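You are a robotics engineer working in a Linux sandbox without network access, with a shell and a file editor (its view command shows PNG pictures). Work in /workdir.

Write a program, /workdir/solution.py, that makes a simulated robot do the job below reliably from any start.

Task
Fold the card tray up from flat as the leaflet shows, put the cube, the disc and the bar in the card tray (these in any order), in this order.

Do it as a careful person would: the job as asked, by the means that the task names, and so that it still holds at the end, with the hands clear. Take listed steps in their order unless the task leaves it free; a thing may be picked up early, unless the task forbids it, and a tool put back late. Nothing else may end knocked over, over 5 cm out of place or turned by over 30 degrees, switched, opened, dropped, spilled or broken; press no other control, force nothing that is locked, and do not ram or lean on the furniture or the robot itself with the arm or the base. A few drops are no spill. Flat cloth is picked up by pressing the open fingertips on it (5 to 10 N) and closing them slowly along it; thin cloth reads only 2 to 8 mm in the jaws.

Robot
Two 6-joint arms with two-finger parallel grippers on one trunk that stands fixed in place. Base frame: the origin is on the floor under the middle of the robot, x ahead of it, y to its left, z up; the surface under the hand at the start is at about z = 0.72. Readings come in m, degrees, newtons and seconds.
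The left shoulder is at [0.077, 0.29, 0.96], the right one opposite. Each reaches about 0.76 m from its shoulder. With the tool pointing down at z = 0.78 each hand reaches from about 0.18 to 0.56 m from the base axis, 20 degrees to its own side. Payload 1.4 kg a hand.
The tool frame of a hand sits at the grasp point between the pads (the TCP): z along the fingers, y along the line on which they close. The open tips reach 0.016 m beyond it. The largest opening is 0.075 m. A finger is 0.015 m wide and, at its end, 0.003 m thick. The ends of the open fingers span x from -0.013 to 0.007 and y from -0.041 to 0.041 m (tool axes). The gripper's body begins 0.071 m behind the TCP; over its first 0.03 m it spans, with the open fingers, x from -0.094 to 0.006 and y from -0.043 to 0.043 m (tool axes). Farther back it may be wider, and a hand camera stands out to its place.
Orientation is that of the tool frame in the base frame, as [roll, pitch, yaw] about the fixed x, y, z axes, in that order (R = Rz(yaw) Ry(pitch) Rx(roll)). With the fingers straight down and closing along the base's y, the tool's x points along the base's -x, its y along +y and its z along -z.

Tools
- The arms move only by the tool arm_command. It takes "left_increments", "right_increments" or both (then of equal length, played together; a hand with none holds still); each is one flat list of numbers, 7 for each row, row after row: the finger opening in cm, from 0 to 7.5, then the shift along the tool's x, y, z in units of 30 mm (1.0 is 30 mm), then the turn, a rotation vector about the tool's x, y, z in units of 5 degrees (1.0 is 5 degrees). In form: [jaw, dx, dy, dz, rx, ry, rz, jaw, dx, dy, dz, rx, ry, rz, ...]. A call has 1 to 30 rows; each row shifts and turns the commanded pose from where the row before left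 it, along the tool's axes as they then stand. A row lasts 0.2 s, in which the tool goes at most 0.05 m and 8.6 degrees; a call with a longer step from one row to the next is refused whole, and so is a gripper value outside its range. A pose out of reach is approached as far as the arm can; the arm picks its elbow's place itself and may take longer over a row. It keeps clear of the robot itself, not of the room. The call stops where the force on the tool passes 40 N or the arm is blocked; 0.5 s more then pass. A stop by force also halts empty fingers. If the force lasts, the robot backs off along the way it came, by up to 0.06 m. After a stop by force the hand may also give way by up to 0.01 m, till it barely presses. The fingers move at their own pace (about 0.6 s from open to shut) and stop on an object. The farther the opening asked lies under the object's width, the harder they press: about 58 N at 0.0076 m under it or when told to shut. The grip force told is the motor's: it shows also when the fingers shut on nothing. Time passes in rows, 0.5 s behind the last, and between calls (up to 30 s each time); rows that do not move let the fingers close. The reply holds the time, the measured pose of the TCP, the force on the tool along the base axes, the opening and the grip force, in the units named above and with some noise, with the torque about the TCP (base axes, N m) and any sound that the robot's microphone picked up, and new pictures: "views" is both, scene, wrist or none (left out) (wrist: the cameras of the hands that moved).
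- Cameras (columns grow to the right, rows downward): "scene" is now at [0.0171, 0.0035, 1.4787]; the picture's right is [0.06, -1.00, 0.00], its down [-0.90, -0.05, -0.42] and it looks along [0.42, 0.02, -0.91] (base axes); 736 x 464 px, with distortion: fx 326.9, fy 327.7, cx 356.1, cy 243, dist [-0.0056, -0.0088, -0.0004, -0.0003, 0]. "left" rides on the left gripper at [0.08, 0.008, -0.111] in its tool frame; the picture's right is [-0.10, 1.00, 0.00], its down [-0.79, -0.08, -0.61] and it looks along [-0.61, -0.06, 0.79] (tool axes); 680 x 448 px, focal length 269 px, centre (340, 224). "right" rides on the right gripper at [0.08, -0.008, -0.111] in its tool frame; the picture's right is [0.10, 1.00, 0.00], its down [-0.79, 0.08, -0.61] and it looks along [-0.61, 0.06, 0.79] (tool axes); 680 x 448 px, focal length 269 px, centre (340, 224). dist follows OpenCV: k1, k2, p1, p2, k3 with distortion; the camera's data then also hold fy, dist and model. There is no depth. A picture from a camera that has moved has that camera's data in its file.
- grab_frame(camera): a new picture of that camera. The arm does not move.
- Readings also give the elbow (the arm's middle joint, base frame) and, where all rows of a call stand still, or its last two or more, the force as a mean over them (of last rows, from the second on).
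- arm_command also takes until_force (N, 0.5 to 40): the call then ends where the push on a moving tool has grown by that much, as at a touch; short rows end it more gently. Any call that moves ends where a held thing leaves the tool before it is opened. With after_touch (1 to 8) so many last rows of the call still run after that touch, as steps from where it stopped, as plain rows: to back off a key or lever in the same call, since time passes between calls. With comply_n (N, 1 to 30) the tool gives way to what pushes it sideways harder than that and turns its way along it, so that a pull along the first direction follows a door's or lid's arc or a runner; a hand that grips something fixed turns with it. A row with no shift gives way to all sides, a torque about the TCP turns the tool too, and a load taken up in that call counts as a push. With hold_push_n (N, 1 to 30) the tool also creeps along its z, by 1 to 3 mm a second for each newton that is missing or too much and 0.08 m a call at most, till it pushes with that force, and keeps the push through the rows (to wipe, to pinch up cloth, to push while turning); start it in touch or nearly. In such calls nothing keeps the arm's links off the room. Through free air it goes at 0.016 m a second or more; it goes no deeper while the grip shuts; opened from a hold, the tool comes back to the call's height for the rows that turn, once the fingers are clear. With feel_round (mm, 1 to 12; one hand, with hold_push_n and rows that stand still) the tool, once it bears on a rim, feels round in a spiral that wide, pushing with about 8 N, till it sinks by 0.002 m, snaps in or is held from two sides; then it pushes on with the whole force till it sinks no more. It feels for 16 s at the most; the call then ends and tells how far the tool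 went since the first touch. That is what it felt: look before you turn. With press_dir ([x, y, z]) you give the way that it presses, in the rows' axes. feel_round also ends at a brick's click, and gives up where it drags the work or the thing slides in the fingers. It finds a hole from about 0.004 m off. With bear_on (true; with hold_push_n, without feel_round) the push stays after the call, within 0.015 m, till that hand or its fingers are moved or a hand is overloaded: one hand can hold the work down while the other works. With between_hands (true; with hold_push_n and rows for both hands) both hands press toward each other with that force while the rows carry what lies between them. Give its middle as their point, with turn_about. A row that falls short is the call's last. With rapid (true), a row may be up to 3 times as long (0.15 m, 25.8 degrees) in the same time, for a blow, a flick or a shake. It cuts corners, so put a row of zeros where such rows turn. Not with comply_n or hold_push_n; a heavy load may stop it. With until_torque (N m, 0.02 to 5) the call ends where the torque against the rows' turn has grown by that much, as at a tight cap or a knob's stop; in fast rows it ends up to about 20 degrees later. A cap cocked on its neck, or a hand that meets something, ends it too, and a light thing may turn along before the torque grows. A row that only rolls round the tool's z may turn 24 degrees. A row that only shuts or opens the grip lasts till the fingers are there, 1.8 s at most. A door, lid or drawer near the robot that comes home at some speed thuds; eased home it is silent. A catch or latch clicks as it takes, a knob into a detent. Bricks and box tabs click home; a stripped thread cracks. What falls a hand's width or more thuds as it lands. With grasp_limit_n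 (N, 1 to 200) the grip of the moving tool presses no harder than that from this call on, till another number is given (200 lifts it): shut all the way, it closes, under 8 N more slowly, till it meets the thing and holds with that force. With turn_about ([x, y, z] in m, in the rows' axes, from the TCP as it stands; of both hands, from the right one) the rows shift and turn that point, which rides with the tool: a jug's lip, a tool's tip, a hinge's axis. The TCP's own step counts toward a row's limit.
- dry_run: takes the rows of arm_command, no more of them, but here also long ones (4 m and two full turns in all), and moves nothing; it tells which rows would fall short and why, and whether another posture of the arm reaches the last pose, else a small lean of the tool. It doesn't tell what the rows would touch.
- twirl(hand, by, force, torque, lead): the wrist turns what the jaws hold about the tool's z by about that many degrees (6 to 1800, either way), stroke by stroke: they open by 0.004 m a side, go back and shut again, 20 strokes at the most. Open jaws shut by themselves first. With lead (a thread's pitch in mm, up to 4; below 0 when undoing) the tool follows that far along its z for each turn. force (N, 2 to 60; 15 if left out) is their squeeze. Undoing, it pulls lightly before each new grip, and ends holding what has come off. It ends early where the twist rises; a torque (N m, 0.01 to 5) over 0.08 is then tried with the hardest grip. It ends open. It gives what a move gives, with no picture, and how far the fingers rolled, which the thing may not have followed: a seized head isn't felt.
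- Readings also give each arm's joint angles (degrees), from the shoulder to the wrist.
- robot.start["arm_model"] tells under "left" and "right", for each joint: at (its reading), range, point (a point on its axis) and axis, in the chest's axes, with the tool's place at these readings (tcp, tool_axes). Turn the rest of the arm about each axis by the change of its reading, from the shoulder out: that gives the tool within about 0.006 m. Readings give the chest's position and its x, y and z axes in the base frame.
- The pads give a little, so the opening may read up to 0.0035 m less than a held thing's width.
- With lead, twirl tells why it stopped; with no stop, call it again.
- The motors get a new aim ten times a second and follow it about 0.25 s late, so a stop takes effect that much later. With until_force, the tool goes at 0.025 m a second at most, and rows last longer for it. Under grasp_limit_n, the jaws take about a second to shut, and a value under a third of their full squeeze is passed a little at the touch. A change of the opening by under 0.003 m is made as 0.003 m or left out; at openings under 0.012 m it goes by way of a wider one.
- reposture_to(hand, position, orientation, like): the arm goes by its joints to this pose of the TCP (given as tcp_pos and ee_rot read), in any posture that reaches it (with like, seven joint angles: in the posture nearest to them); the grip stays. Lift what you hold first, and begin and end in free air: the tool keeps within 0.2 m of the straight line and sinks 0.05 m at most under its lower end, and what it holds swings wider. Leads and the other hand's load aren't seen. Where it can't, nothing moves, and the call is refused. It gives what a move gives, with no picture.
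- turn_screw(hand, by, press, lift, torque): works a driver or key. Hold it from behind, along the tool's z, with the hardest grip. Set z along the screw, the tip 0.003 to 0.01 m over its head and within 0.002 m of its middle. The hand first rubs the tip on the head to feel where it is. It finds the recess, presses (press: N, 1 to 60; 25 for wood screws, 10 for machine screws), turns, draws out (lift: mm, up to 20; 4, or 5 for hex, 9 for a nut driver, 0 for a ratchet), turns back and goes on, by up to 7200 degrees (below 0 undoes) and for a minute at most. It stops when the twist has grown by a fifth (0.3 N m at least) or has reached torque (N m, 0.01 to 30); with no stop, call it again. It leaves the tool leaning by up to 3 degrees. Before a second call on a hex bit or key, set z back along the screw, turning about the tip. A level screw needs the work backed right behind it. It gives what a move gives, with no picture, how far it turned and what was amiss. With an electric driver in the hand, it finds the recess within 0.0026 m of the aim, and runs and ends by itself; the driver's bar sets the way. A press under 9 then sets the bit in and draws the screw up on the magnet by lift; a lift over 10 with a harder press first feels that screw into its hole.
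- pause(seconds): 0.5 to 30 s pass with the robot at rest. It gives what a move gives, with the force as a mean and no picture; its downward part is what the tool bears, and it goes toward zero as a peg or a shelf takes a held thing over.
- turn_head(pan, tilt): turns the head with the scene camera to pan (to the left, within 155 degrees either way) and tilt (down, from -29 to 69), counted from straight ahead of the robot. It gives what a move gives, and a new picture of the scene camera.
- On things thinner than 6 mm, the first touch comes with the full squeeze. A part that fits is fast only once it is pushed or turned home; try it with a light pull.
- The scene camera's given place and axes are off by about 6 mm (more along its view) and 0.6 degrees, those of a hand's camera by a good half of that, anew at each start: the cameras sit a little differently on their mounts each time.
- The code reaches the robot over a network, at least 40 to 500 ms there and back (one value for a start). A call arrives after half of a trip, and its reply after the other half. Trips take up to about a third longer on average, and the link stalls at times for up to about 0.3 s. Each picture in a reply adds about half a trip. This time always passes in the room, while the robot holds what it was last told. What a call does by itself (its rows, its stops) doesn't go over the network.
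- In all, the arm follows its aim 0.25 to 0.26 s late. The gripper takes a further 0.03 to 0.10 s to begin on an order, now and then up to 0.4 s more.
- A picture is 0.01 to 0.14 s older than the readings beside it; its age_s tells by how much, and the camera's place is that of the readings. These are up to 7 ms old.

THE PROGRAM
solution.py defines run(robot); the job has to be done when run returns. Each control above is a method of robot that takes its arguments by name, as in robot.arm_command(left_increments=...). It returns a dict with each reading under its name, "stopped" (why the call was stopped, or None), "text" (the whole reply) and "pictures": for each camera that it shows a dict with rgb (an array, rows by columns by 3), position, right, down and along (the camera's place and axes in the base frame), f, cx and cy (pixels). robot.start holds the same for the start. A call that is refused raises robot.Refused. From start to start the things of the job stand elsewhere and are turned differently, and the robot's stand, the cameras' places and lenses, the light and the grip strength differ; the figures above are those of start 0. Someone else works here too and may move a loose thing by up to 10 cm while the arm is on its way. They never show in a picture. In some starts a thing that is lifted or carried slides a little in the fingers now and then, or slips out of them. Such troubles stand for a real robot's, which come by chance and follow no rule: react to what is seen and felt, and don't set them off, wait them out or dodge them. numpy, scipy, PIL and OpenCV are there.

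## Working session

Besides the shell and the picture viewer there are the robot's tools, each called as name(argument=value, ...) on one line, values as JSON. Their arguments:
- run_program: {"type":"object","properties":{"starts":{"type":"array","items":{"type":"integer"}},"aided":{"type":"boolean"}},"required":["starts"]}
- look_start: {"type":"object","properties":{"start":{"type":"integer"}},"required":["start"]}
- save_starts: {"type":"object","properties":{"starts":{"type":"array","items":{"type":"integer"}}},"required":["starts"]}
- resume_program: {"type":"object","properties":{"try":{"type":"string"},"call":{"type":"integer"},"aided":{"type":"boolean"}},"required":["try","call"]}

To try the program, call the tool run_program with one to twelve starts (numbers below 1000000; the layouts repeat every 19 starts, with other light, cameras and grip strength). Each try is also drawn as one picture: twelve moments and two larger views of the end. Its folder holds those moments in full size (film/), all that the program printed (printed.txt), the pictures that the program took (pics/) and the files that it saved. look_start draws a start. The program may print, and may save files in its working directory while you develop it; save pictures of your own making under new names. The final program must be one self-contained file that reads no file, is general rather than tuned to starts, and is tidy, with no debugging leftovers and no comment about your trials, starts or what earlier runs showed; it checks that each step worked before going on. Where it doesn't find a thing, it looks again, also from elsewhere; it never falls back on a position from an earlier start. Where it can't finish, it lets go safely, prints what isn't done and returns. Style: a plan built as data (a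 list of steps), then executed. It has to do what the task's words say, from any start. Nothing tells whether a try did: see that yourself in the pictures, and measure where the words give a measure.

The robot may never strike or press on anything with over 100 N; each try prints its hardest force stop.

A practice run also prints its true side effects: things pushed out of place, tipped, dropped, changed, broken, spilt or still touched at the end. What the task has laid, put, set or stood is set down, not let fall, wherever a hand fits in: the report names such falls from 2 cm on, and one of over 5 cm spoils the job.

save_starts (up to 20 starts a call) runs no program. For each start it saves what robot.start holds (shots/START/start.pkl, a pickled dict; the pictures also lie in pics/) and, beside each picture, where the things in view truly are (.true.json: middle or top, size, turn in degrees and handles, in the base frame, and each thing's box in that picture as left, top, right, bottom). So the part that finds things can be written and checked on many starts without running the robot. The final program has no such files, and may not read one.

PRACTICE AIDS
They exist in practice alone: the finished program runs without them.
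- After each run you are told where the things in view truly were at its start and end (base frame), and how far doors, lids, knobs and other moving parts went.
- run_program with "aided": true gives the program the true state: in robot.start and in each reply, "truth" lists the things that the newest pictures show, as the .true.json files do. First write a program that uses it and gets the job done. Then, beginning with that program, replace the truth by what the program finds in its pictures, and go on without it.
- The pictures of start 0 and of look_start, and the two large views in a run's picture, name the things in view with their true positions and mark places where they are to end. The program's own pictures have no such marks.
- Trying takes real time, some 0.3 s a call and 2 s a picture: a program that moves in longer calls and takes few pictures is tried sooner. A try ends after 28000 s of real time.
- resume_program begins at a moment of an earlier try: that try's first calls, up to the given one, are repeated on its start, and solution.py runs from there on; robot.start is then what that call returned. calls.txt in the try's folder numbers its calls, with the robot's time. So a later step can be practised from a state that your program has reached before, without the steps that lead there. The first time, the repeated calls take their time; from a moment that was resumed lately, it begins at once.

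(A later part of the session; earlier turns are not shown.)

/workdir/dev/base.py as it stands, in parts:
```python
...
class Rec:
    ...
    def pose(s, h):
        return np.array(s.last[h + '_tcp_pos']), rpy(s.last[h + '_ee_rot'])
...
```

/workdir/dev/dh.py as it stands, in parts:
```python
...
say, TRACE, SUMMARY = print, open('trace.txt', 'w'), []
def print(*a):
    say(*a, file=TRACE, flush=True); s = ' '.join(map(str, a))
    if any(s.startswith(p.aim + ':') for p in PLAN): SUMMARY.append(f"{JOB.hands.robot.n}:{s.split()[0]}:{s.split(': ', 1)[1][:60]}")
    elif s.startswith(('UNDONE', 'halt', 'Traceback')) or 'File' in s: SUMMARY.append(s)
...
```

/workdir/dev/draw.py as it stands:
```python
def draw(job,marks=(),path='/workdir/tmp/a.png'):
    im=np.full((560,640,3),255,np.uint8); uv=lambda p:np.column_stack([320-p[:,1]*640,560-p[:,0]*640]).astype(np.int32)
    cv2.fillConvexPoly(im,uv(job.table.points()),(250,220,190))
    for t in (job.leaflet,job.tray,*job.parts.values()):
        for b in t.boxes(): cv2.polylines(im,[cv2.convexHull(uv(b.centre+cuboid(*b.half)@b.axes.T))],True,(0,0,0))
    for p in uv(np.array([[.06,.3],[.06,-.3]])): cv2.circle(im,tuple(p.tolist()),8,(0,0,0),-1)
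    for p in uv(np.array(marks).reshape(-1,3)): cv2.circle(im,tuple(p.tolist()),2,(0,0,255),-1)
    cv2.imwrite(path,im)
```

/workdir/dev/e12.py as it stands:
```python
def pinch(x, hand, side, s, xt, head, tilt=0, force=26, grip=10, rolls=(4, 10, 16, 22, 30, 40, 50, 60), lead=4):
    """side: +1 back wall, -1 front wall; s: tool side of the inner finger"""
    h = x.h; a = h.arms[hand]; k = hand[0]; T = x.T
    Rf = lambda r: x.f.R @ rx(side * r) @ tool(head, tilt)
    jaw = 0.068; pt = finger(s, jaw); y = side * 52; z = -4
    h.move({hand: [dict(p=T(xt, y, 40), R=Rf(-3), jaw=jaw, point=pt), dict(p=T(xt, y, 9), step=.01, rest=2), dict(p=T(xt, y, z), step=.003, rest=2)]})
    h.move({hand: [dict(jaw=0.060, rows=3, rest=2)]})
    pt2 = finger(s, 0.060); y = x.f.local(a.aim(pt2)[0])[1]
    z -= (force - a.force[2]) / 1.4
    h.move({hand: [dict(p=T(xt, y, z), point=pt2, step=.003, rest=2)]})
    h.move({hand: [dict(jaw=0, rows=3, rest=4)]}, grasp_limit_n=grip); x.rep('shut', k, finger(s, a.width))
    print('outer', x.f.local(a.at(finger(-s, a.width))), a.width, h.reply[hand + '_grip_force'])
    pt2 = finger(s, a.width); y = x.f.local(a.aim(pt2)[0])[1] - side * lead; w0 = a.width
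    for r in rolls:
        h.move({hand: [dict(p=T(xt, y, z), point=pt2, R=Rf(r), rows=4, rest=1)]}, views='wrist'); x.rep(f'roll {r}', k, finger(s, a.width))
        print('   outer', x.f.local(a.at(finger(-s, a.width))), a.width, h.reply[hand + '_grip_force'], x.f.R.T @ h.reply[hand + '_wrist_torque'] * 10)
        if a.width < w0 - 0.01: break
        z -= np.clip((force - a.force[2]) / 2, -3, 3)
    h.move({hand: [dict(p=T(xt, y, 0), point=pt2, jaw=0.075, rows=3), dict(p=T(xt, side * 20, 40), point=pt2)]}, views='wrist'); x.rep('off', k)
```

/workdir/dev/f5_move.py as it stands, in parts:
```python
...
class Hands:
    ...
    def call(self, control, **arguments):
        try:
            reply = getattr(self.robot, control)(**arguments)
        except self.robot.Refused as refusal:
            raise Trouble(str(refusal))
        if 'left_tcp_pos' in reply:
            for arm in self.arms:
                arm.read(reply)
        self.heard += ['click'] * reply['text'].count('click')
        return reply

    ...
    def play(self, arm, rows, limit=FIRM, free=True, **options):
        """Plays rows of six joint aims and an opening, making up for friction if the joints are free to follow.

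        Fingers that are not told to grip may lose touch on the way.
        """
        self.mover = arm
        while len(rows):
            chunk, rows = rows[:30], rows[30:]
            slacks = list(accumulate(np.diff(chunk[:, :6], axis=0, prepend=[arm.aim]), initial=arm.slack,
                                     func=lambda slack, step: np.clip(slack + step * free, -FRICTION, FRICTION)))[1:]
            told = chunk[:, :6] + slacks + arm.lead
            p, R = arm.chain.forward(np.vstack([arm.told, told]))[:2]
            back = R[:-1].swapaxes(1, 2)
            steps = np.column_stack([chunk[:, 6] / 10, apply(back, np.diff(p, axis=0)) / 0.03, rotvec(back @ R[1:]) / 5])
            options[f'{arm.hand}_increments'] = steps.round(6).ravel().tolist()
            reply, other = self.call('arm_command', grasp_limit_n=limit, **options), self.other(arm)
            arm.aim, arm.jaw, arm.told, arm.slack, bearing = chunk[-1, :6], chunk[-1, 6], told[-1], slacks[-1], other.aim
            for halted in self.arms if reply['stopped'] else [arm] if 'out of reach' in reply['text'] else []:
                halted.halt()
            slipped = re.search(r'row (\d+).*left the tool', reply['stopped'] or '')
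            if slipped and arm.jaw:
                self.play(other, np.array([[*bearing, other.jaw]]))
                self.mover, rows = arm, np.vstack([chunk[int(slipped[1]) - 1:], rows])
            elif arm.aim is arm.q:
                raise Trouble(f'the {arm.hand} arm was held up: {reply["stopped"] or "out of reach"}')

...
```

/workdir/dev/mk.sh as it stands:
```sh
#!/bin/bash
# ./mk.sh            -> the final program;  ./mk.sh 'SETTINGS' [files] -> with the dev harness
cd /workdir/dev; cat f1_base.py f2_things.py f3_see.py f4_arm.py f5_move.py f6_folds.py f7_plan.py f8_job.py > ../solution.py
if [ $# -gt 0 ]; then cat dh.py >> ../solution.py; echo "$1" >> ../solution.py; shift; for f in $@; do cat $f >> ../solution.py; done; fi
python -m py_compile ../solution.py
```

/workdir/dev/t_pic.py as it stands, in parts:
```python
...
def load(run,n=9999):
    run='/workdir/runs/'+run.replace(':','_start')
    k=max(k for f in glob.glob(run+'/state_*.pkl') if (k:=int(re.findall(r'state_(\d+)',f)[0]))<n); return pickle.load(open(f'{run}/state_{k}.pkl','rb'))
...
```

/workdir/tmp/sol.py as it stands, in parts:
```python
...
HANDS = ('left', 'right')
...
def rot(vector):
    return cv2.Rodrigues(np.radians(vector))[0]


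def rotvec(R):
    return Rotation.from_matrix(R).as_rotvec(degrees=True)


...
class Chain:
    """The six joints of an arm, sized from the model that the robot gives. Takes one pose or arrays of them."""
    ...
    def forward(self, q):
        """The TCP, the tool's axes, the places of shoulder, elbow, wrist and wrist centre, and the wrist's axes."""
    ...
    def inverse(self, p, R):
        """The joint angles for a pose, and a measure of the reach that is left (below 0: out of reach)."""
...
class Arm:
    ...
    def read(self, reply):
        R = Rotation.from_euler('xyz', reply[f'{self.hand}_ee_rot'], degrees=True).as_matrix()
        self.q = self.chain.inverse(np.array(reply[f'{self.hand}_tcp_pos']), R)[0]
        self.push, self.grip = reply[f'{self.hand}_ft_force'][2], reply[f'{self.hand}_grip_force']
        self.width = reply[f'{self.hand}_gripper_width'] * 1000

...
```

```bash
cd /workdir/dev && ls ../runs/079_start11/ | head -80 | tr '\n' ' '; ls ../runs/079_start11/pics | tail -12; python lg.py 079:11 420 433 | cut -c1-200; cat t_pic.py
```

```text
calls.txt film film.png fit_118.pkl fit_150.pkl fit_174.pkl fit_184.pkl fit_209.pkl fit_236.pkl fit_256.pkl fit_271.pkl fit_284.pkl fit_295.pkl fit_307.pkl fit_327.pkl fit_338.pkl fit_357.pkl fit_369.pkl fit_387.pkl fit_400.pkl fit_419.pkl fit_42.pkl fit_433.pkl fit_446.pkl fit_460.pkl fit_6.pkl fit_69.pkl fit_94.pkl log.pkl pics printed.txt solution.py state_118.pkl state_150.pkl state_174.pkl state_184.pkl state_209.pkl state_236.pkl state_256.pkl state_271.pkl state_284.pkl state_295.pkl state_307.pkl state_327.pkl state_338.pkl state_357.pkl state_369.pkl state_387.pkl state_400.pkl state_419.pkl state_42.pkl state_433.pkl state_446.pkl state_460.pkl state_473.pkl state_477.pkl state_481.pkl state_485.pkl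 state_489.pkl state_493.pkl state_497.pkl state_501.pkl state_505.pkl state_509.pkl state_513.pkl state_517.pkl state_521.pkl state_6.pkl state_69.pkl state_94.pkl trace.txt 489_right.json
489_right.png
491_scene.json
491_scene.png
493_right.json
493_right.png
503_right.json
503_right.png
505_scene.json
505_scene.png
507_right.json
507_right.png
420 r 20 tip [ 59.7 -68.6  92.6] h178 t-32 r-4 F [ 4.2 -2.1  1.7] jaw 36/36.0 g0  
422 r 7 tip [ 64.1 -66.6  38.5] h179 t-33 r-3 F [ 0.8 -1.6 22.3] jaw 36/36.0 g1  
423 r 3 tip [ 66.1 -64.5  38. ] h178 t-34 r-5 F [-0.7 -1.3 28.7] jaw 36/36.0 g0  
424 r 3 tip [ 67.4 -64.4  36.3] h178 t-35 r-4 F [-0.2 -2.8 29.7] jaw 36/36.0 g0  
425 r 3 tip [ 67.7 -65.   35.6] h178 t-35 r-4 F [-3.2  0.5 30. ] jaw 36/36.0 g0  
426 r 5 tip [ 68.1 -67.2  35.5] h177 t-34 r-4 F [-3.3 -0.8 29.6] jaw 0/2.8 g51  
427 r 30 tip [ 79.4 -66.4  38.1] h178 t7 r-2 F [ 2.3 -1.6  1.3] jaw 0/2.0 g51  
428 r 12 tip [ 72.1 -70.   38.3] h176 t-35 r-4 F [ 5.6 -0.1 33.3] jaw 0/2.4 g51  
429 r 8 tip [ 59.1 -72.1  79.7] h177 t-31 r-4 F [ 0.3 -0.5 -2.6] jaw 36/36.4 g0  
430 r 13 tip [114.8  11.1 126. ] h123 t-10 r21 F [-0.   2.3 -1.5] jaw 75/75.2 g0  
432 r 12 tip [304.5 -84.7 235.4] h73 t12 r2 F [0.3 2.8 1.7] jaw 75/75.2 g0  
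"""dev: view(run, n) -> the View of call n, with calibration and hidden arms; load(run, n) -> state"""
import sys,pickle,json,glob,re,os,numpy as np
exec(''.join(open(f'/workdir/dev/{f}.py').read() for f in 'f1_base f2_things f3_see f4_arm f5_move f6_folds f7_plan f8_job'.split()))
np.set_printoptions(precision=1,suppress=True,linewidth=200)
def load(run,n=9999):
    run='/workdir/runs/'+run.replace(':','_start')
    k=max(k for f in glob.glob(run+'/state_*.pkl') if (k:=int(re.findall(r'state_(\d+)',f)[0]))<n); return pickle.load(open(f'{run}/state_{k}.pkl','rb'))
def views(run):
    d=load(run); run='/workdir/runs/'+run.replace(':','_start'); arms={}
    for h,v in zip(HANDS,d['arms']): arms[h]=Arm(d['start'],h); arms[h].__dict__.update(v)
    head=Head(); head.__dict__.update(d['head'])
    G=pickle.load(open(run+'/log.pkl','rb')); F=sorted(glob.glob(run+'/pics/*.png'),key=lambda f:int(f.split('/')[-1].split('_')[0])); F=F[-sum(bool(g[3].get('pictures')) for g in G):]; k=-1; last={}; out={}
    for n,name,kw,o in G:
        last={**last,**o}
        if not o.get('pictures'): continue
        k+=1
        def make(c=kw.get('camera','scene'),f=F[k],last=last):
            for a in arms.values(): a.read(last)
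            pic=json.load(open(f[:-3]+'json')); pic['rgb']=cv2.imread(f)[...,::-1]; v=(head if c=='scene' else arms[c]).view(pic); v.hide_shelf(); v.rgb=pic['rgb']; v.truth={t['name']:t for t in last.get('truth',[])}
            for a in arms.values(): v.hide(a.balls(a.q,a.width),RADII+.003)
            return v
        make.camera=kw.get('camera','scene'); out[n]=make
    return out
def paint(v,things,image=None,r=None,z=3):
    im=np.clip(v.rgb[...,::-1]*1.5,0,255).astype(np.uint8).copy() if image is None else cv2.cvtColor(((image+1)*127).astype(np.uint8),cv2.COLOR_GRAY2BGR)
    x,y=v.project(things[0].frame.origin+UP*.01).astype(int) if r else (0,0)
    if r: im=cv2.getRectSubPix(im,(2*r,2*r),(float(x)-.5,float(y)-.5))
    im=cv2.resize(im,None,fx=z,fy=z,interpolation=cv2.INTER_CUBIC)
    for th,col in zip(things,((0,255,0),(0,0,255),(255,128,0))):
        uv=(v.project(th.points())-((x-r,y-r) if r else 0)+.5)*z
        for h in v.outline(th)[1]: cv2.polylines(im,[uv[h].astype(np.int32)],True,col,1)
    return im
exec(open('/workdir/dev/draw.py').read())
def job_at(run,n=9999):
    d=load(run,n)
    class R: start=d['start']
    job=Job(R)
    for a,v in zip(job.hands.arms,d['arms']): a.__dict__.update(v)
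    job.table,job.tray,job.leaflet=Table(d['table']),Tray(*d['tray']).marked(*d['marks']),Leaflet(d['leaflet'])
    job.parts={k:k(d['parts'][k.name]) for k in PARTS if k.name in d['parts']}; job.placed={k for k in PARTS if k.name in d['placed']}; job.d=d
    return job
```

View /workdir/runs/079_start11/film.png

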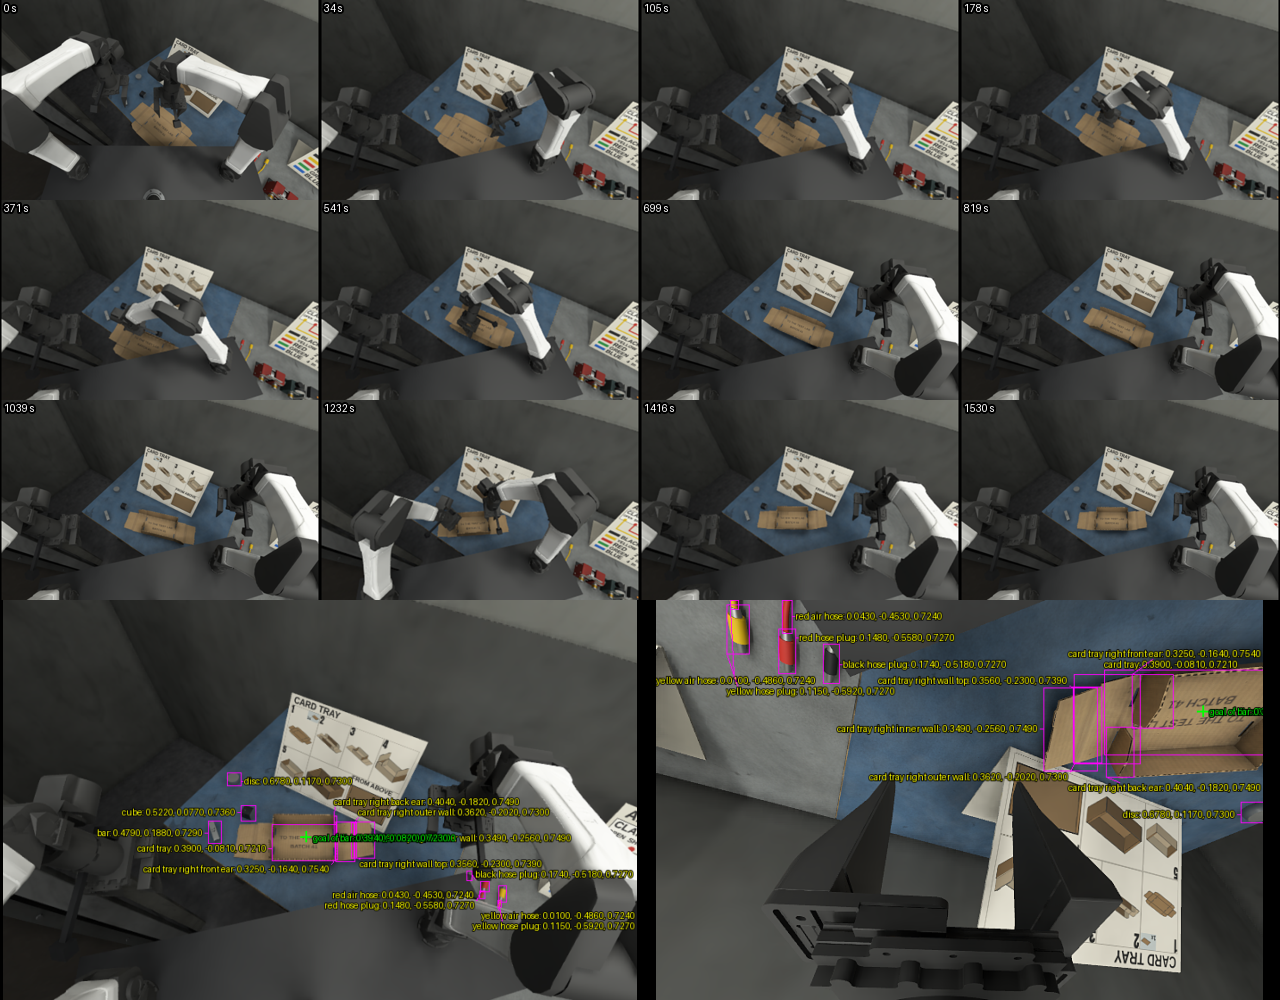

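```bash
cd /workdir/dev && for s in 1 6 7 8 9 10 13; do echo "== $s"; grep -E "roll|put|stopped|hold|click" ../runs/079_start$s/trace.txt | grep -v File | cut -c1-170 | head -24; done | head -130
```

```text
== 1
   [429] stopped in row 3 (left hand): the force on the tool changed by as much as was asked; the commanded pose now lies on the row's line, as far along as th
swing the ears in: the left hand does not hold what it should
   [452] stopped in row 3 (left hand): the force on the tool changed by as much as was asked; the commanded pose now lies on the row's line, as far along as th
swing the ears in: the left hand does not hold what it should
   [470] stopped in row 3 (left hand): the force on the tool changed by as much as was asked; the commanded pose now lies on the row's line, as far along as th
swing the ears in: the left hand does not hold what it should
   [493] stopped in row 3 (left hand): the force on the tool changed by as much as was asked; the commanded pose now lies on the row's line, as far along as th
swing the ears in: the left hand does not hold what it should
588 t1586 roll r12@578 q0.99 (0.357,-0.119,-91) err [-12.3  -4.1] -0 o+ 31/29 
   [598] heard: click, click
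609 t1651 roll l2@590 r37@593 q0.99 (0.359,-0.123,-92) err [-12.2  -5.5] -1 w- 90/88 e-+ 90/88 o+ 90/90 t+ 90/92 i+ 90/87 
621 t1686 roll r12@611 q0.95 (0.360,-0.122,-92) err [-11.8  -3.4] -1 w- 90/91 o- 31/28 
   [633] heard: click, click
648 t1762 roll r2@623 l37@626 q0.95 (0.360,-0.121,-92) err [-12.  -2.] -1 o- 90/90 t- 90/90 i- 90/89 
662 t1794 put l10@650 l4@657 q0.99 (0.359,-0.123,-91) err [-13.4  -3.6] -0 disc [-14.3  -9.9]6 cube [-17.   -8.8]-9 bar* [-13.2  -5.3]1
== 6
320 t960 roll r12@311 q0.99 (0.356,-0.122,-88) err [3.4 2.9] 0 o+ 31/29 
   [330] heard: click, click
341 t1028 roll l2@322 r37@325 q1.00 (0.359,-0.127,-88) err [2.9 1.9] -0 w- 90/88 w+ 90/88 o+ 90/90 t+ 90/92 i+ 90/87 
352 t1062 roll r12@343 q1.00 (0.358,-0.126,-89) err [1.6 4.3] 0 w- 90/91 o- 30/29 
   [363] heard: click, click
376 t1134 roll r2@354 l37@357 q1.00 (0.358,-0.128,-88) err [4.2 2.7] 0 o- 90/90 t- 90/92 i- 90/87 
391 t1167 put l16@380 l4@386 q1.00 (0.357,-0.127,-88) err [2.5 3.5] 0 disc [-1.4  1.5]1 cube [-4.8  0.6]6 bar* [4.6 4.8]0
== 7
   [107] stopped in row 4 (right hand): the force on the tool passed its limit at 44 N (the readings are from after the stop); the commanded pose is now the me
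   [108] stopped in row 3 (right hand): the force on the tool changed by as much as was asked; the commanded pose now lies on the row's line, as far along as t
stand the long walls up: the right arm was held up: stopped in row 4 (right hand): the force on the tool passed its limit at 44 N (the readings are from after the stop); 
   [320] stopped in row 14 (right hand): the force on the tool passed its limit at 41 N (the readings are from after the stop); the commanded pose is now the m
swing the ears in: the right arm was held up: stopped in row 14 (right hand): the force on the tool passed its limit at 41 N (the readings are from after the stop); the c
   [338] stopped in row 3 (left hand): the force on the tool changed by as much as was asked; the commanded pose now lies on the row's line, as far along as th
swing the ears in: the left hand does not hold what it should
   [351] stopped in row 14 (right hand): the force on the tool passed its limit at 44 N (the readings are from after the stop); the commanded pose is now the m
swing the ears in: the right arm was held up: stopped in row 14 (right hand): the force on the tool passed its limit at 44 N (the readings are from after the stop); the c
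423 t1217 roll r12@413 q0.99 (0.370,-0.118,-88) err [ 0.2 -3.5] -0 w+ 86/87 o+ 30/29 
   [435] heard: click, click
446 t1289 roll l2@425 r37@428 q1.00 (0.375,-0.121,-89) err [ 0.  -4.4] -0 w- 90/88 w+ 90/88 e-+ 90/85 o+ 90/90 t+ 90/92 i+ 90/87 
458 t1325 roll r12@448 q1.00 (0.373,-0.122,-90) err [-0.1 -3.9] -1 w- 90/91 o- 30/29 
   [469] heard: click, click
482 t1398 roll r2@460 l37@463 q0.99 (0.372,-0.125,-89) err [-0.4 -4.7] -1 e-+ 90/90 o- 90/90 t- 90/92 i- 90/87 
495 t1427 put l13@484 l4@490 q1.00 (0.371,-0.123,-89) err [-1.3 -3.3] -1 disc [-0.5 -6.6]2 cube [-5.4 -8.1]-6 bar* [ 0.7 -2.3]-1
== 8
   [292] stopped in row 7 (right hand): the force on the tool passed its limit at 52 N (the readings are from after the stop); the commanded pose is now the me
swing the ears in: the right arm was held up: stopped in row 7 (right hand): the force on the tool passed its limit at 52 N (the readings are from after the stop); the co
   [329] stopped in row 3 (right hand): the force on the tool changed by as much as was asked; the commanded pose now lies on the row's line, as far along as t
swing the ears in: the right hand does not hold what it should
   [364] stopped in row 3 (right hand): the force on the tool changed by as much as was asked; the commanded pose now lies on the row's line, as far along as t
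swing the ears in: the right hand does not hold what it should
463 t1368 roll r12@453 q0.94 (0.369,-0.204,101) err [-5.5 -1.8] -0 o+ 31/29 
   [477] heard: click, click
493 t1458 roll r2@465 l37@467 q1.00 (0.371,-0.203,101) err [-5.3 -3.2] -1 w- 90/88 e-- 90/87 e+- 90/90 e++ 90/90 o+ 90/90 t+ 90/92 i+ 90/87 
504 t1489 roll r12@495 q0.99 (0.369,-0.196,101) err [-4.  -1.9] -1 w+ 90/90 o- 18/17 
515 t1520 roll r12@506 q1.00 (0.368,-0.196,101) err [-4.6 -2.2] -0 o- 31/29 
   [527] heard: click, click
538 t1593 roll l2@517 r37@521 q0.91 (0.371,-0.199,101) err [-3.4 -3.6] 0 o- 90/90 t- 90/93 i- 90/87 
553 t1630 put r10@542 r4@548 q1.00 (0.369,-0.198,101) err [-5.5 -3.3] -0 disc [-7.8 -5.6]4 cube [-11.7  -4. ]-1 bar [-8.1 -3.5]0
== 9
395 t1153 roll r12@383 q0.98 (0.349,-0.223,94) err [-3.1  1.1] 1 o+ 27/26 
433 t1257 roll r2@397 l37@399 q0.94 (0.352,-0.215,94) err [-3.   6.3] -0 o+ 56/52 t+ 66/45 i+ 46/66 
   [447] stopped in row 7 (left hand): the held thing left the tool; the commanded pose is now the measured one
   [449] stopped in row 3 (left hand): the force on the tool passed its limit at 42 N (the readings are from after the stop); the commanded pose is now the mea
459 t1341 roll r2@435 l34@438 q1.00 (0.355,-0.218,94) err [-2.8  3.4] 0 e+- 90/86 e++ 90/86 o+ 53/53 t+ 64/49 i+ 53/69 
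roll the ends over and lock their tabs: the left arm was held up: stopped in row 3 (left hand): the force on the tool passed its limit at 42 N (the readings are from afte
   [475] stopped in row 19 (left hand): the force on the tool passed its limit at 40 N (the readings are from after the stop); the commanded pose is now the me
485 t1428 roll r2@461 l34@465 q0.99 (0.360,-0.218,95) err [-3.1  3.3] 1 
roll the ends over and lock their tabs: the left arm was held up: stopped in row 19 (left hand): the force on the tool passed its limit at 40 N (the readings are from aft
508 t1498 roll r2@487 l34@490 q1.00 (0.362,-0.218,95) err [-3.7  3.5] 0 w- 83/82 w+ 82/82 t+ 56/51 i+ 41/46 
roll the ends over and lock their tabs: the left hand does not hold what it should
   [527] heard: click, click
545 t1599 roll r2@510 l34@514 q1.00 (0.365,-0.217,95) err [-2.1  1.1] 0 w- 90/88 w+ 90/88 e+- 90/90 e++ 90/90 o+ 90/90 t+ 90/92 i+ 90/87 
558 t1632 roll r12@547 q1.00 (0.363,-0.214,95) err [-2.8  1.1] 0 w+ 90/90 o- 30/28 
569 t1665 roll r9@560 q1.00 (0.327,-0.181,95) err [-2.7  0.7] 0 
   [581] heard: click, click
593 t1733 roll l2@571 r37@576 q0.98 (0.329,-0.183,95) err [-3.3  1.1] 0 o- 90/90 t- 90/94 i- 90/86 
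606 t1768 put r12@595 r4@601 q1.00 (0.329,-0.183,95) err [-2.8  0.6] 0 disc [-6.8  0.9]-2 cube [-9.5  0.2]4 bar* [-2.6 -0.1]1
== 10
334 t1074 roll r12@325 q1.00 (0.373,-0.163,80) err [-6.7  4.4] 0 o+ 31/29 
   [344] heard: click, click
358 t1152 roll r2@336 l37@338 q0.91 (0.375,-0.163,80) err [-4.7  2.1] -0 w- 90/88 e-+ 90/87 o+ 90/89 t+ 90/91 i+ 90/88 
371 t1186 roll r12@360 q0.98 (0.377,-0.160,79) err [-5.8  5.3] -1 w+ 90/90 o- 28/26 
   [385] heard: click, click
398 t1262 roll l2@373 r37@378 q1.00 (0.381,-0.159,81) err [-5.9  5.3] -0 o- 90/90 t- 90/92 i- 90/87 
410 t1292 put l13@400 l4@405 q1.00 (0.381,-0.159,81) err [-6.2  5.1] 0 disc [-8.9 -0.3]1 cube [-17.7   0.4]4 bar* [-3.3  5.7]0
== 13
339 t1103 roll r12@328 q0.95 (0.351,-0.119,-90) err [3.9 2.8] 0 o+ 30/30 
   [350] heard: click, click
361 t1181 roll l2@341 r37@344 q0.96 (0.353,-0.123,-90) err [4.6 1.3] -0 w- 90/88 w+ 90/88 o+ 90/90 t+ 90/93 i+ 90/87 
374 t1224 roll r12@363 q0.95 (0.351,-0.127,-91) err [5.7 1.9] 0 o- 26/25 
   [387] heard: click, click
403 t1312 roll r2@376 l37@379 q0.98 (0.349,-0.129,-90) err [4.6 1.4] -0 o- 90/90 t- 90/92 i- 90/87 
416 t1348 put l14@405 l4@411 q1.00 (0.348,-0.128,-90) err [4.  1.6] -0 disc [1.9 0.6]-1 cube [-4.7 -2.4]11 bar* [13.9  2.3]-0
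```

```bash
cd /workdir/dev && for s in 1 6 7 8 9 10 13; do python - <<E
import glob,re,os
fs=sorted(glob.glob('/workdir/runs/079_start$s/state_*.pkl'),key=lambda f:int(re.findall(r'state_(\d+)',f)[0])); os.remove(fs[-1])
E
done; grep swing ../runs/079_start1/trace.txt | grep -v "ears in" | cut -c1-150; python lg.py 079:1 415 432 | cut -c1-150; grep swing ../runs/079_start8/trace.txt | grep -v "ears in" | cut -c1-150; python lg.py 079:8 288 293 | cut -c1-150;  python lg.py 079:8 318 331 | cut -c1-150
```

```text
418 t1064 swing l2@402 r13@405 q1.00 (0.331,-0.162,-112) err [-13.3  -5.3] -0 e++ 90/90 
439 t1120 swing r2@420 l13@425 q1.00 (0.332,-0.160,-112) err [-12.9  -3.8] -1 
462 t1177 swing r2@441 l13@446 q0.99 (0.333,-0.159,-112) err [-13.   -4.4] -1 
480 t1229 swing r2@464 l13@467 q1.00 (0.335,-0.158,-112) err [-13.5  -4.8] -1 
503 t1286 swing r2@482 l13@487 q0.99 (0.336,-0.156,-112) err [-13.6  -4. ] -1 
525 t1370 swing r2@505 l13@511 q0.99 (0.337,-0.155,-112) err [-13.1  -4.3] -1 e-- 90/91 
535 t1396 swing r9@527 q1.00 (0.350,-0.119,-91) err [-11.9  -4.5] -0 e+- -3/-1 
554 t1477 swing l2@537 r13@539 q1.00 (0.351,-0.119,-91) err [-12.4  -3.4] -0 e-+ -12/-12 e+- 90/91 
576 t1555 swing r2@556 l13@561 q0.99 (0.352,-0.119,-91) err [-11.6  -3.8] -0 w+ 89/88 e-+ 90/91 
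415 r 8 tip [ 55.6   6.9 145.3] h116 t-10 r20 F [ 1.1 -4.  -0.2] jaw 75/75.0 g0  
417 r 10 tip [234.9 -38.6 234.5] h87 t7 r2 F [0.4 0.5 0.4] jaw 75/75.0 g0  
419 r 23 tip [132.3  -0.6 128.1] h-140 t24 r0 F [ 1.7 -1.7 -0.3] jaw 40/39.9 g0  
421 r 14 tip [133.2  -4.9  -0.3] h-140 t25 r1 F [ 3.7 -0.8 28.8] jaw 40/39.9 g0  
422 r 1 tip [132.2  -2.5   1.6] h-140 t24 r0 F [ 5.5 -1.  28.7] jaw 40/39.9 g0  
423 r 1 tip [132.   -2.4   2.6] h-140 t24 r0 F [ 4.4  2.4 14.9] jaw 40/39.9 g0  
424 r 1 tip [132.2  -2.2   2.3] h-140 t24 r0 F [ 2.5 -1.1 19.5] jaw 40/39.9 g0  
425 l 21 tip [-131.4  -67.4  101.6] h173 t10 r-4 F [-1.6 -1.   1.4] jaw 36/36.0 g0  
426 l 7 tip [-130.9  -62.7   30. ] h173 t11 r-4 F [-0.7 -2.   2.2] jaw 36/36.0 g0  
427 l 3 tip [-133.2  -62.4   28.2] h173 t10 r-4 F [ 3.   1.7 -0.3] jaw 36/36.0 g0  
428 l 6 tip [-132.8  -56.4   30.3] h172 t10 r-2 F [-0.2 -2.1  2. ] jaw 0/11.1 g0  
429 l 8 tip [-132.1  -56.5   30. ] h172 t10 r-2 F [-2.5 -4.   0.7] jaw 0/2.0 g58  stopped in row 3 (left hand): the force on the tool changed by as mu
430 l 5 tip [-133.4  -56.8   29.4] h172 t10 r-2 F [ 1.4  1.9 -0.9] jaw 30/29.9 g0  
431 l 9 tip [-115.4  -62.7  125.6] h172 t10 r-2 F [-0.6  0.3 -3.2] jaw 30/29.9 g0  
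432 r 5 tip [134.5  -5.7   3.5] h-141 t24 r1 F [ 1.5  0.1 10.3] jaw 54/53.7 g0  
248 t700 swing r11@239 q0.99 (0.428,-0.239,-119) err [-5.4 -2.4] -0 w+ 84/86 
269 t778 swing l2@250 r13@257 q0.99 (0.432,-0.248,-123) err [-5.6 -3.8] -1 e++ 90/87 
282 t809 swing r8@271 q0.91 (0.451,-0.239,-112) err [-5.4 -2.7] -0 w+ 77/82 e-+ -5/-8 
302 t862 swing l2@284 r13@291 q0.99 (0.462,-0.246,-113) err [-5.3 -2.7] 0 w+ 80/82 e-+ -8/-8 e+- -3/-2 
315 t896 swing r8@304 q0.93 (0.451,-0.243,-113) err [-6.2 -3.2] -0 w- 88/86 w+ 71/76 
339 t956 swing l2@317 r13@323 q0.98 (0.460,-0.250,-115) err [-5.3 -2.6] 0 w+ 75/76 e+- 2/2 
351 t988 swing r8@341 q0.96 (0.449,-0.224,-115) err [-5.7 -3.7] -0 
374 t1044 swing l2@353 r13@360 q0.88 (0.455,-0.232,-116) err [-5.3 -4.6] 1 w- 84/86 w+ 78/76 e-- -2/-6 
397 t1132 swing l2@376 r13@383 q0.99 (0.461,-0.238,-119) err [-4.6 -1.6] -1 w- 87/86 w+ 75/76 e-- -7/-8 e+- 90/93 
410 t1169 swing r15@399 q0.97 (0.367,-0.202,101) err [-5.5 -2.5] -0 w- 85/86 w+ 78/77 
431 t1250 swing l2@412 r13@416 q0.92 (0.367,-0.202,101) err [-5.6 -1.6] -1 w+ 89/87 e-+ 90/91 
451 t1332 swing l2@433 r13@436 q0.91 (0.369,-0.204,101) err [-5.4 -3.2] -1 e-- 90/91 
288 l 2 tip [-129.3    7.9   -1.6] h70 t36 r-0 F [-3.1 -7.8 16.2] jaw 40/40.1 g0  
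289 l 1 tip [-129.1    9.9   -1.7] h70 t36 r-0 F [-1.5 -5.3 18. ] jaw 40/40.1 g0  
290 l 1 tip [-129.    11.3   -2.3] h70 t37 r-0 F [ -4.  -10.5  19.7] jaw 40/40.1 g0  
291 r 19 tip [132.9 -69.  102.3] h7 t10 r2 F [ 0.9 -1.1  1.5] jaw 36/36.0 g0  
292 r 7 tip [133.6 -66.6  49.3] h7 t11 r2 F [ 1.4 -1.7  8.5] jaw 36/36.0 g0  stopped in row 7 (right hand): the force on the tool passed its limit at 
293 r 5 tip [134.6 -66.4  48.4] h7 t11 r2 F [1.5 1.4 9.3] jaw 50/50.0 g0  
318 l 14 tip [-130.9   -0.3    0.2] h70 t34 r0 F [-4.2 -9.7 11.1] jaw 40/40.1 g0  
319 l 2 tip [-129.8    3.    -1. ] h70 t35 r0 F [ -3.7 -10.9  15.3] jaw 40/39.8 g0  
320 l 1 tip [-129.5    4.3   -1.3] h70 t35 r0 F [-0.  -3.7 16.8] jaw 40/39.8 g0  
321 l 1 tip [-129.4    5.4   -1.8] h70 t36 r0 F [-3.1 -8.3 18.9] jaw 40/39.8 g0  
322 l 1 tip [-128.7    7.2   -2. ] h70 t36 r0 F [ -4.3 -11.1  19.8] jaw 40/39.8 g0  
323 r 19 tip [137.2 -61.6 107. ] h7 t11 r2 F [ 0.8 -0.9  2.3] jaw 36/36.0 g0  
324 r 7 tip [136.7 -59.3  34. ] h7 t11 r2 F [1.5 0.1 2.5] jaw 36/36.0 g0  
325 r 3 tip [135.2 -60.6  30.4] h7 t11 r2 F [ 0.2 -0.   3.2] jaw 36/36.0 g0  
326 r 3 tip [134.6 -61.8  29. ] h7 t10 r2 F [-0.   2.8 -1.2] jaw 36/36.0 g0  
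327 r 3 tip [133.2 -61.3  29.2] h7 t10 r2 F [ 0.3 -2.3  0.1] jaw 36/36.0 g0  
328 r 6 tip [132.1 -55.1  29.8] h7 t10 r3 F [0.1 1.2 0.4] jaw 0/12.2 g0  
329 r 8 tip [131.2 -49.6  28.5] h7 t10 r4 F [-0.   1.6  0.1] jaw 0/2.7 g6  stopped in row 3 (right hand): the force on the tool changed by as much as 
330 r 5 tip [131.3 -50.1  29.1] h7 t10 r3 F [ 0.1  0.2 -1.3] jaw 30/29.9 g0  
331 r 9 tip [113.  -57.5 130.2] h7 t10 r4 F [ 1.2  0.7 -2.8] jaw 30/29.9 g0  
```

```bash
cd /workdir/dev && python lg.py 079:9 396 426 | cut -c1-130; echo; python lg.py 079:9 509 530 | cut -c1-130
```

```text
396 r 18 tip [-54.8   4.  131.6] h-21 t29 r1 F [-0.8 -0.   3.1] jaw 40/40.0 g0  
398 r 14 tip [-54.6   5.5   1.2] h-21 t29 r2 F [-3.4  4.1 23.3] jaw 40/39.6 g0  
399 l 13 tip [223.3   6.1 129.6] h-86 t11 r-21 F [2.8 2.9 1. ] jaw 12/11.6 g0  
400 l 9 tip [222.7   8.   20.1] h-86 t11 r-21 F [0.  0.3 3.3] jaw 12/11.6 g0  
401 l 3 tip [222.3   6.7  17.4] h-86 t11 r-21 F [3.1 2.  2.9] jaw 12/11.6 g0  
402 l 3 tip [222.6   5.5  17.8] h-86 t11 r-21 F [2.3 2.7 1. ] jaw 12/11.6 g0  
403 l 30 tip [84.6  2.5 53.4] h-86 t11 r-20 F [7.4 3.2 3.8] jaw 48/48.8 g0  
404 l 21 tip [93.9  1.  16.3] h-90 t12 r-0 F [-7.7 -3.8  2.3] jaw 0/12.4 g22  
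405 l P tip [96.2  1.2 16.2] h-90 t13 r0 F [ 4.5  2.1 -0.4] jaw 0/8.4 g35  
406 l 21 tip [97.8  1.1 13.6] h-90 t13 r0 F [-2.3 -1.8 15.5] jaw 8/8.8 g19  
407 l P tip [97.8  1.1 13.6] h-90 t13 r0 F [-1.7 -2.2 14.3] jaw 0/8.8 g19  
408 l 21 tip [97.9  1.4 13.7] h-90 t12 r1 F [ 7.8  3.4 13.9] jaw 7/8.4 g35  
409 l P tip [97.9  1.3 13.7] h-90 t12 r1 F [ 7.7  2.5 12.4] jaw 0/8.4 g35  
410 l 21 tip [98.6  0.9 14.3] h-90 t13 r1 F [ 7.5  4.7 15.1] jaw 8/8.8 g22  
411 l P tip [98.6  0.9 14.3] h-90 t13 r1 F [ 6.6  4.4 15.3] jaw 0/8.8 g23  
412 l 21 tip [99.3  0.9 13.7] h-90 t12 r1 F [-1.8 -1.7 15.8] jaw 6/8.8 g21  
413 l P tip [99.3  0.9 13.7] h-90 t12 r1 F [-2.3 -0.8 14.3] jaw 0/8.8 g22  
414 l 21 tip [99.   1.3 13.3] h-90 t12 r1 F [ 7.5  5.1 13.9] jaw 8/8.8 g20  
415 l P tip [99.   1.3 13.3] h-90 t12 r1 F [ 8.8  3.4 13.1] jaw 0/8.8 g20  
416 l 14 tip [96.6 -0.2 66. ] h-90 t12 r0 F [6.3 3.8 1.1] jaw 0/0.0 g42  
417 l 3 tip [94.  -0.7 65. ] h-90 t13 r-0 F [7.9 4.  1.1] jaw 0/0.0 g42  
418 l 3 tip [98.8  3.9 61.5] h-90 t12 r1 F [-7.4 -4.1 -1.6] jaw 0/0.0 g42  
419 l 3 tip [94.7  2.4 66.1] h-90 t12 r0 F [-9.6 -5.7 -0.5] jaw 0/0.0 g42  
420 l 7 tip [93.4  2.7 53.2] h-90 t12 r-1 F [-6.2 -3.2  6. ] jaw 0/0.0 g42  
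421 l 2 tip [92.3  3.1 51.8] h-90 t12 r-1 F [3.  2.  8.8] jaw 0/0.0 g42  
422 l 2 tip [92.5  2.6 50.7] h-90 t12 r-1 F [-3.7 -2.5 16.1] jaw 0/0.0 g43  
423 l 2 tip [92.3  3.4 49.8] h-90 t12 r-1 F [ 1.7  1.  20. ] jaw 0/0.0 g42  
424 l 1 tip [92.2  3.4 48.8] h-90 t12 r-1 F [ 5.9  2.3 22.4] jaw 0/0.0 g42  
425 l 1 tip [92.1  3.4 48.4] h-90 t12 r-1 F [ 3.4  2.  23.6] jaw 0/0.0 g42  
426 l 1 tip [91.9  3.7 47.8] h-90 t12 r-1 F [ 3.8  1.9 25.5] jaw 0/0.0 g42  

509 r 18 tip [-55.   -1.2 128.8] h-20 t29 r0 F [0.2 1.8 3.1] jaw 40/39.6 g0  
511 r 14 tip [-54.2   2.6   0.6] h-20 t29 r1 F [-4.7  7.  30.1] jaw 40/39.2 g0  
512 r 2 tip [-54.5   2.2   1.5] h-20 t30 r1 F [-3.6  1.4 16.3] jaw 40/39.2 g0  
513 r 1 tip [-54.5   2.3   1.1] h-20 t30 r1 F [-3.   4.2 20.5] jaw 40/39.2 g0  
514 l 16 tip [114.9   4.6 131.2] h-83 t11 r-35 F [5.4 3.5 1.2] jaw 60/59.6 g0  
515 l 8 tip [115.2   2.4  55.6] h-83 t10 r-35 F [0.6 1.4 2.6] jaw 60/59.6 g0  
516 l 3 tip [116.2   4.2  53.1] h-83 t10 r-35 F [-0.1  0.2  2.1] jaw 60/59.6 g0  
517 l 3 tip [118.    5.4  50.8] h-83 t10 r-35 F [0.4 0.9 3.2] jaw 60/59.6 g0  
518 l 24 tip [90.4  5.6 46.3] h-84 t9 r-35 F [12.8  3.3 13.8] jaw 15/15.6 g3  
519 l P tip [90.2  5.5 46.2] h-84 t9 r-35 F [10.4  2.5 14.3] jaw 0/15.6 g3  
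520 l 30 tip [93.7  1.4  8.7] h-90 t12 r-0 F [-11.3  -7.   -3.8] jaw 0/8.4 g38  
521 l 4 tip [93.7  1.8  8.8] h-90 t13 r-1 F [-10.7  -7.2  -4. ] jaw 0/8.4 g37  
522 l P tip [94.1  1.9  8.9] h-90 t13 r-1 F [-5.5 -2.4 -5.4] jaw 0/8.4 g38  
523 l 21 tip [95.4  2.8  9.5] h-90 t12 r0 F [-3.9 -1.7 12.5] jaw 8/9.2 g11  
524 l P tip [95.4  2.8  9.4] h-90 t12 r0 F [-2.4 -1.4 12.1] jaw 0/9.2 g10  
525 l 21 tip [96.1  3.7 12.2] h-90 t12 r0 F [-2.3 -1.7 16.4] jaw 7/9.2 g15  
526 l P tip [96.1  3.7 12.1] h-90 t12 r0 F [-2.  -0.7 15.3] jaw 0/9.2 g14  
527 l 21 tip [96.1  4.3  9.2] h-90 t12 r1 F [ 8.2  4.3 10.2] jaw 8/9.6 g6  
528 l P tip [96.1  4.3  9.1] h-90 t12 r1 F [7.1 3.7 9.8] jaw 0/9.2 g6  
529 l 14 tip [91.7  0.8 61.7] h-90 t12 r0 F [5.6 3.1 0.6] jaw 0/0.0 g39  
530 l 3 tip [95.3  4.5 60.2] h-90 t12 r1 F [-10.7  -6.8  -1.5] jaw 0/0.0 g39  
```

```bash
cd /workdir/dev && cat > t_stiff.py <<'E'
import os,sys,pickle,glob,re,numpy as np
exec(''.join(open(f'/workdir/dev/{f}.py').read() for f in 'f1_base f2_things f3_see f4_arm'.split()))
np.set_printoptions(precision=2,suppress=True,linewidth=200)
for run in sys.argv[1:]:
    run='/workdir/runs/'+run.replace(':','_start')
    d=pickle.load(open(sorted(glob.glob(run+'/state_*.pkl'))[0],'rb')); L=pickle.load(open(run+'/log.pkl','rb'))
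    for h in HANDS:
        ch=Chain(d['start'],h); pose=lambda o:(np.array(o[h+'_tcp_pos']),Rotation.from_euler('xyz',o[h+'_ee_rot'],degrees=True).as_matrix())
        C=pose(d['start']); D=[];T=[]
        for n,name,kw,o in L:
            if h+'_tcp_pos' not in o: continue
            if o['stopped'] or 'out of reach' in o['text']:
                if 'measured one' not in o['text']: break
                C=pose(o); continue
            if h+'_increments' not in kw: continue
            p,R=C
            for r in np.reshape(kw[h+'_increments'],(-1,7)): p=p+R@r[1:4]*.03; R=R@rot(r[4:]*5)
            C=p,R; q=ch.inverse(*pose(o))[0]; qc=ch.inverse(*C)[0]
            p0,R0=ch.forward(q)[:2]; p1,R1=ch.forward(q+np.eye(6)*.01)[:2]
            J=np.hstack([(p1-p0)/np.radians(.01),rotvec(R1@R0.T)/.01])
            D.append(q-qc); T.append(J@np.r_[o[h+'_ft_force'],o[h+'_wrist_torque']])
        D,T=np.array(D),np.array(T); k=(D*T).sum(0)/(D*D).sum(0)
        print(run[-10:],h,len(D),'K Nm/deg',k,'res deg',np.median(np.abs(T/k-D),0),'max',np.abs(D).max(0))
E
python t_stiff.py 079:6 079:9 079:10 079:13 078:3 078:4
```

```text
079_start6 left 69 K Nm/deg [0.61 4.08 2.12 0.08 0.05 0.16] res deg [0.42 0.31 0.4  7.78 1.99 0.39] max [0.64 1.71 1.12 2.24 1.37 1.83]
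079_start6 right 222 K Nm/deg [1.19 4.64 3.58 0.24 0.18 0.12] res deg [0.29 0.33 0.35 2.23 0.6  0.42] max [0.93 2.01 1.47 3.54 3.93 1.8 ]
079_start9 left 171 K Nm/deg [0.49 2.72 0.92 0.18 0.08 0.13] res deg [0.49 0.8  1.32 4.22 1.58 0.62] max [1.78 2.69 4.33 5.17 3.19 1.51]
079_start9 right 292 K Nm/deg [1.35 5.01 1.68 0.15 0.24 0.13] res deg [0.31 0.27 0.83 3.76 0.49 0.61] max [0.92 2.22 1.76 5.6  3.54 2.04]
79_start10 left 64 K Nm/deg [-0.24  4.44  1.6   0.25  0.15  0.11] res deg [0.93 0.25 0.64 2.48 0.85 0.86] max [0.94 1.89 1.86 2.53 1.55 1.73]
79_start10 right 241 K Nm/deg [1.   4.77 2.97 0.16 0.17 0.13] res deg [0.35 0.31 0.39 3.55 0.62 0.4 ] max [0.9  1.97 1.22 4.26 4.93 2.2 ]
79_start13 left 74 K Nm/deg [-0.11  3.6   0.15  0.44  0.06  0.12] res deg [1.7  0.33 7.21 1.34 1.71 0.54] max [0.64 1.53 2.34 2.78 1.48 1.88]
79_start13 right 240 K Nm/deg [0.59 5.47 2.6  0.22 0.15 0.11] res deg [0.48 0.29 0.42 2.1  0.86 0.54] max [1.43 1.37 1.46 3.96 3.96 2.05]
078_start3 left 78 K Nm/deg [0.46 2.29 0.23 0.03 0.06 0.12] res deg [ 0.45  0.5   5.93 27.11  1.7   1.01] max [0.61 2.7  5.13 3.32 1.36 1.59]
078_start3 right 365 K Nm/deg [1.03 4.08 2.67 0.17 0.18 0.12] res deg [0.33 0.41 0.45 2.71 0.62 0.46] max [1.09 2.16 1.77 5.13 4.57 2.11]
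078_start4 left 116 K Nm/deg [0.56 3.5  0.06 0.18 0.09 0.09] res deg [ 0.42  0.34 18.36  3.62  1.11  0.72] max [0.47 1.9  2.95 2.41 3.78 2.28]
078_start4 right 266 K Nm/deg [1.19 5.62 3.14 0.19 0.19 0.12] res deg [0.31 0.24 0.27 2.44 0.61 0.5 ] max [0.87 1.7  1.3  5.04 3.8  1.8 ]
```

```bash
cd /workdir/dev
cat > x2.py <<'E'
def experiment(job):
    h=job.hands; arm=job.arms[0]; o=h.call('pause',seconds=0.5)
    def show(tag,o): say(tag,o['right_tcp_pos'],o['right_ee_rot'],o['right_ft_force'],o['time_s'],o['stopped'])
    show('start',o)
    o2=h.call('reposture_to',hand='right',position=o['right_tcp_pos'],orientation=o['right_ee_rot'],like=o['right_joint angles']); show('anchored',o2)
    say([l[:200] for l in o2['text'].split('\n') if not l.startswith(('left_','right_','chest','head','time','truth'))])
    o=h.call('arm_command',right_increments=[3.6,0,0,0,0,0,0]*3); show('still',o)
    o=h.call('arm_command',right_increments=[3.6,0.3,0,-0.5,0,0,0]*4+[3.6,0,0,0,0,0,0]*2); show('up',o)
E
./mk.sh 'RESUME="079_start11/state_460.pkl"' x2.py
```

```text
(no output)
```

resume_program(try="079_start11", call=469, aided=true)

```text
start 11: the program ran to its end; ended at 1374 s after 4 calls; force stops 2, the hardest at 46 N; side effects: none; picture: runs/080_start11/film.png
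truly, at the start (base frame, m): card tray middle [0.292, -0.041, 0.721], turned -131.0 degrees; cube middle [0.522, 0.077, 0.736], turned 147.0 degrees; card tray inside top [0.295, -0.044, 0.723], turned -131.0 degrees; disc middle [0.678, 0.117, 0.73], turned 105.0 degrees; bar middle [0.479, 0.188, 0.729], turned -76.0 degrees; card tray front wall middle [0.226, 0.017, 0.721], turned to 0.0 degrees (shut 90.0, open 0.0); card tray right outer wall middle [0.209, -0.135, 0.721], turned to 0.0 degrees (shut 90.0, open 0.0); card tray back wall middle [0.358, -0.1, 0.721], turned to 0.0 degrees (shut 90.0, open 0.0); card tray right front ear middle [0.146, -0.075, 0.721], turned to 0.0 degrees (shut 90.0, open 0.0); card tray right wall top middle [0.189, -0.157, 0.721], turned to 0.0 degrees (shut 90.0, open 0.0); card tray right back ear middle [0.276, -0.19, 0.721], turned to 0.0 degrees (shut 90.0, open 0.0); card tray right inner wall middle [0.17, -0.179, 0.721], turned to 0.0 degrees (shut 90.0, open 0.0); card tray left front ear middle [0.308, 0.108, 0.721], turned to 0.0 degrees (shut 90.0, open 0.0); card tray left outer wall middle [0.375, 0.052, 0.721], turned to 0.0 degrees (shut 90.0, open 0.0); card tray left back ear middle [0.438, -0.007, 0.721], turned to 0.0 degrees (shut 90.0, open 0.0); card tray left wall top middle [0.394, 0.075, 0.721], turned to 0.0 degrees (shut 90.0, open 0.0)
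truly, at the end (base frame, m): card tray middle [0.379, -0.098, 0.721], turned -102.0 degrees; cube middle [0.522, 0.077, 0.736], turned 147.0 degrees; card tray inside top [0.383, -0.099, 0.723], turned -102.0 degrees; disc middle [0.678, 0.117, 0.73], turned 105.0 degrees; bar middle [0.479, 0.188, 0.729], turned -76.0 degrees; card tray front wall middle [0.316, -0.085, 0.748], turned to 82.6 degrees (shut 90.0, open 0.0); card tray right front ear middle [0.322, -0.183, 0.75], turned to 90.5 degrees (shut 90.0, open 0.0); card tray right back ear middle [0.395, -0.199, 0.749], turned to 90.2 degrees (shut 90.0, open 0.0); card tray right outer wall middle [0.353, -0.219, 0.73], turned to 19.1 degrees (shut 90.0, open 0.0); card tray right wall top middle [0.347, -0.247, 0.74], turned to 1.0 degrees (shut 90.0, open 0.0); card tray left front ear middle [0.362, 0.002, 0.75], turned to 90.7 degrees (shut 90.0, open 0.0); card tray back wall middle [0.441, -0.112, 0.748], turned to 85.3 degrees (shut 90.0, open 0.0); card tray right inner wall middle [0.341, -0.273, 0.751], turned to 1.1 degrees (shut 90.0, open 0.0); card tray left back ear middle [0.435, -0.013, 0.749], turned to 89.9 degrees (shut 90.0, open 0.0); card tray left outer wall middle [0.405, 0.024, 0.722], turned to 0.8 degrees (shut 90.0, open 0.0); card tray left wall top middle [0.412, 0.053, 0.722], turned to 0.7 degrees (shut 90.0, open 0.0)
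truly, parts that move: card tray front wall turns from 90 (shut) to 0 (open) degrees: 0 at the start, 0 to 145.3 on the way, 82.6 at the end; card tray right outer wall turns from 90 (shut) to 0 (open) degrees: 0 at the start, -0.1 to 36.6 on the way, 19.1 at the end; card tray back wall turns from 90 (shut) to 0 (open) degrees: 0 at the start, 0 to 143.6 on the way, 85.3 at the end; card tray right front ear turns from 90 (shut) to 0 (open) degrees: 0 at the start, -20.4 to 152.9 on the way, 90.5 at the end; card tray right wall top turns from 90 (shut) to 0 (open) degrees: 0 at the start, -2.4 to 1.4 on the way, 1 at the end; card tray right back ear turns from 90 (shut) to 0 (open) degrees: 0 at the start, -14.9 to 152.4 on the way, 90.2 at the end; card tray right inner wall turns from 90 (shut) to 0 (open) degrees: 0 at the start, -1.9 to 1.4 on the way, 1.1 at the end; card tray left front ear turns from 90 (shut) to 0 (open) degrees: 0 at the start, -20.4 to 152.1 on the way, 90.7 at the end
start [0.2972, -0.1281, 0.7699] [-171.7, -34.6, -105.8] [-2.3, -4.0, 30.5] 1369.1 None
anchored [0.2999, -0.1263, 0.7762] [-170.9, -34.3, -106.4] [2.2, 1.9, 15.9] 1369.9 None
['stops so far: 2, the hardest at 46 N']
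still [0.3002, -0.1267, 0.7778] [-170.5, -34.2, -107.0] [0.4, 2.2, -0.4] 1372.2 None
up [0.2913, -0.1221, 0.8371] [-171.5, -34.8, -105.4] [0.9, 0.6, -2.2] 1374.0 None
 calls 464 t 1374
```

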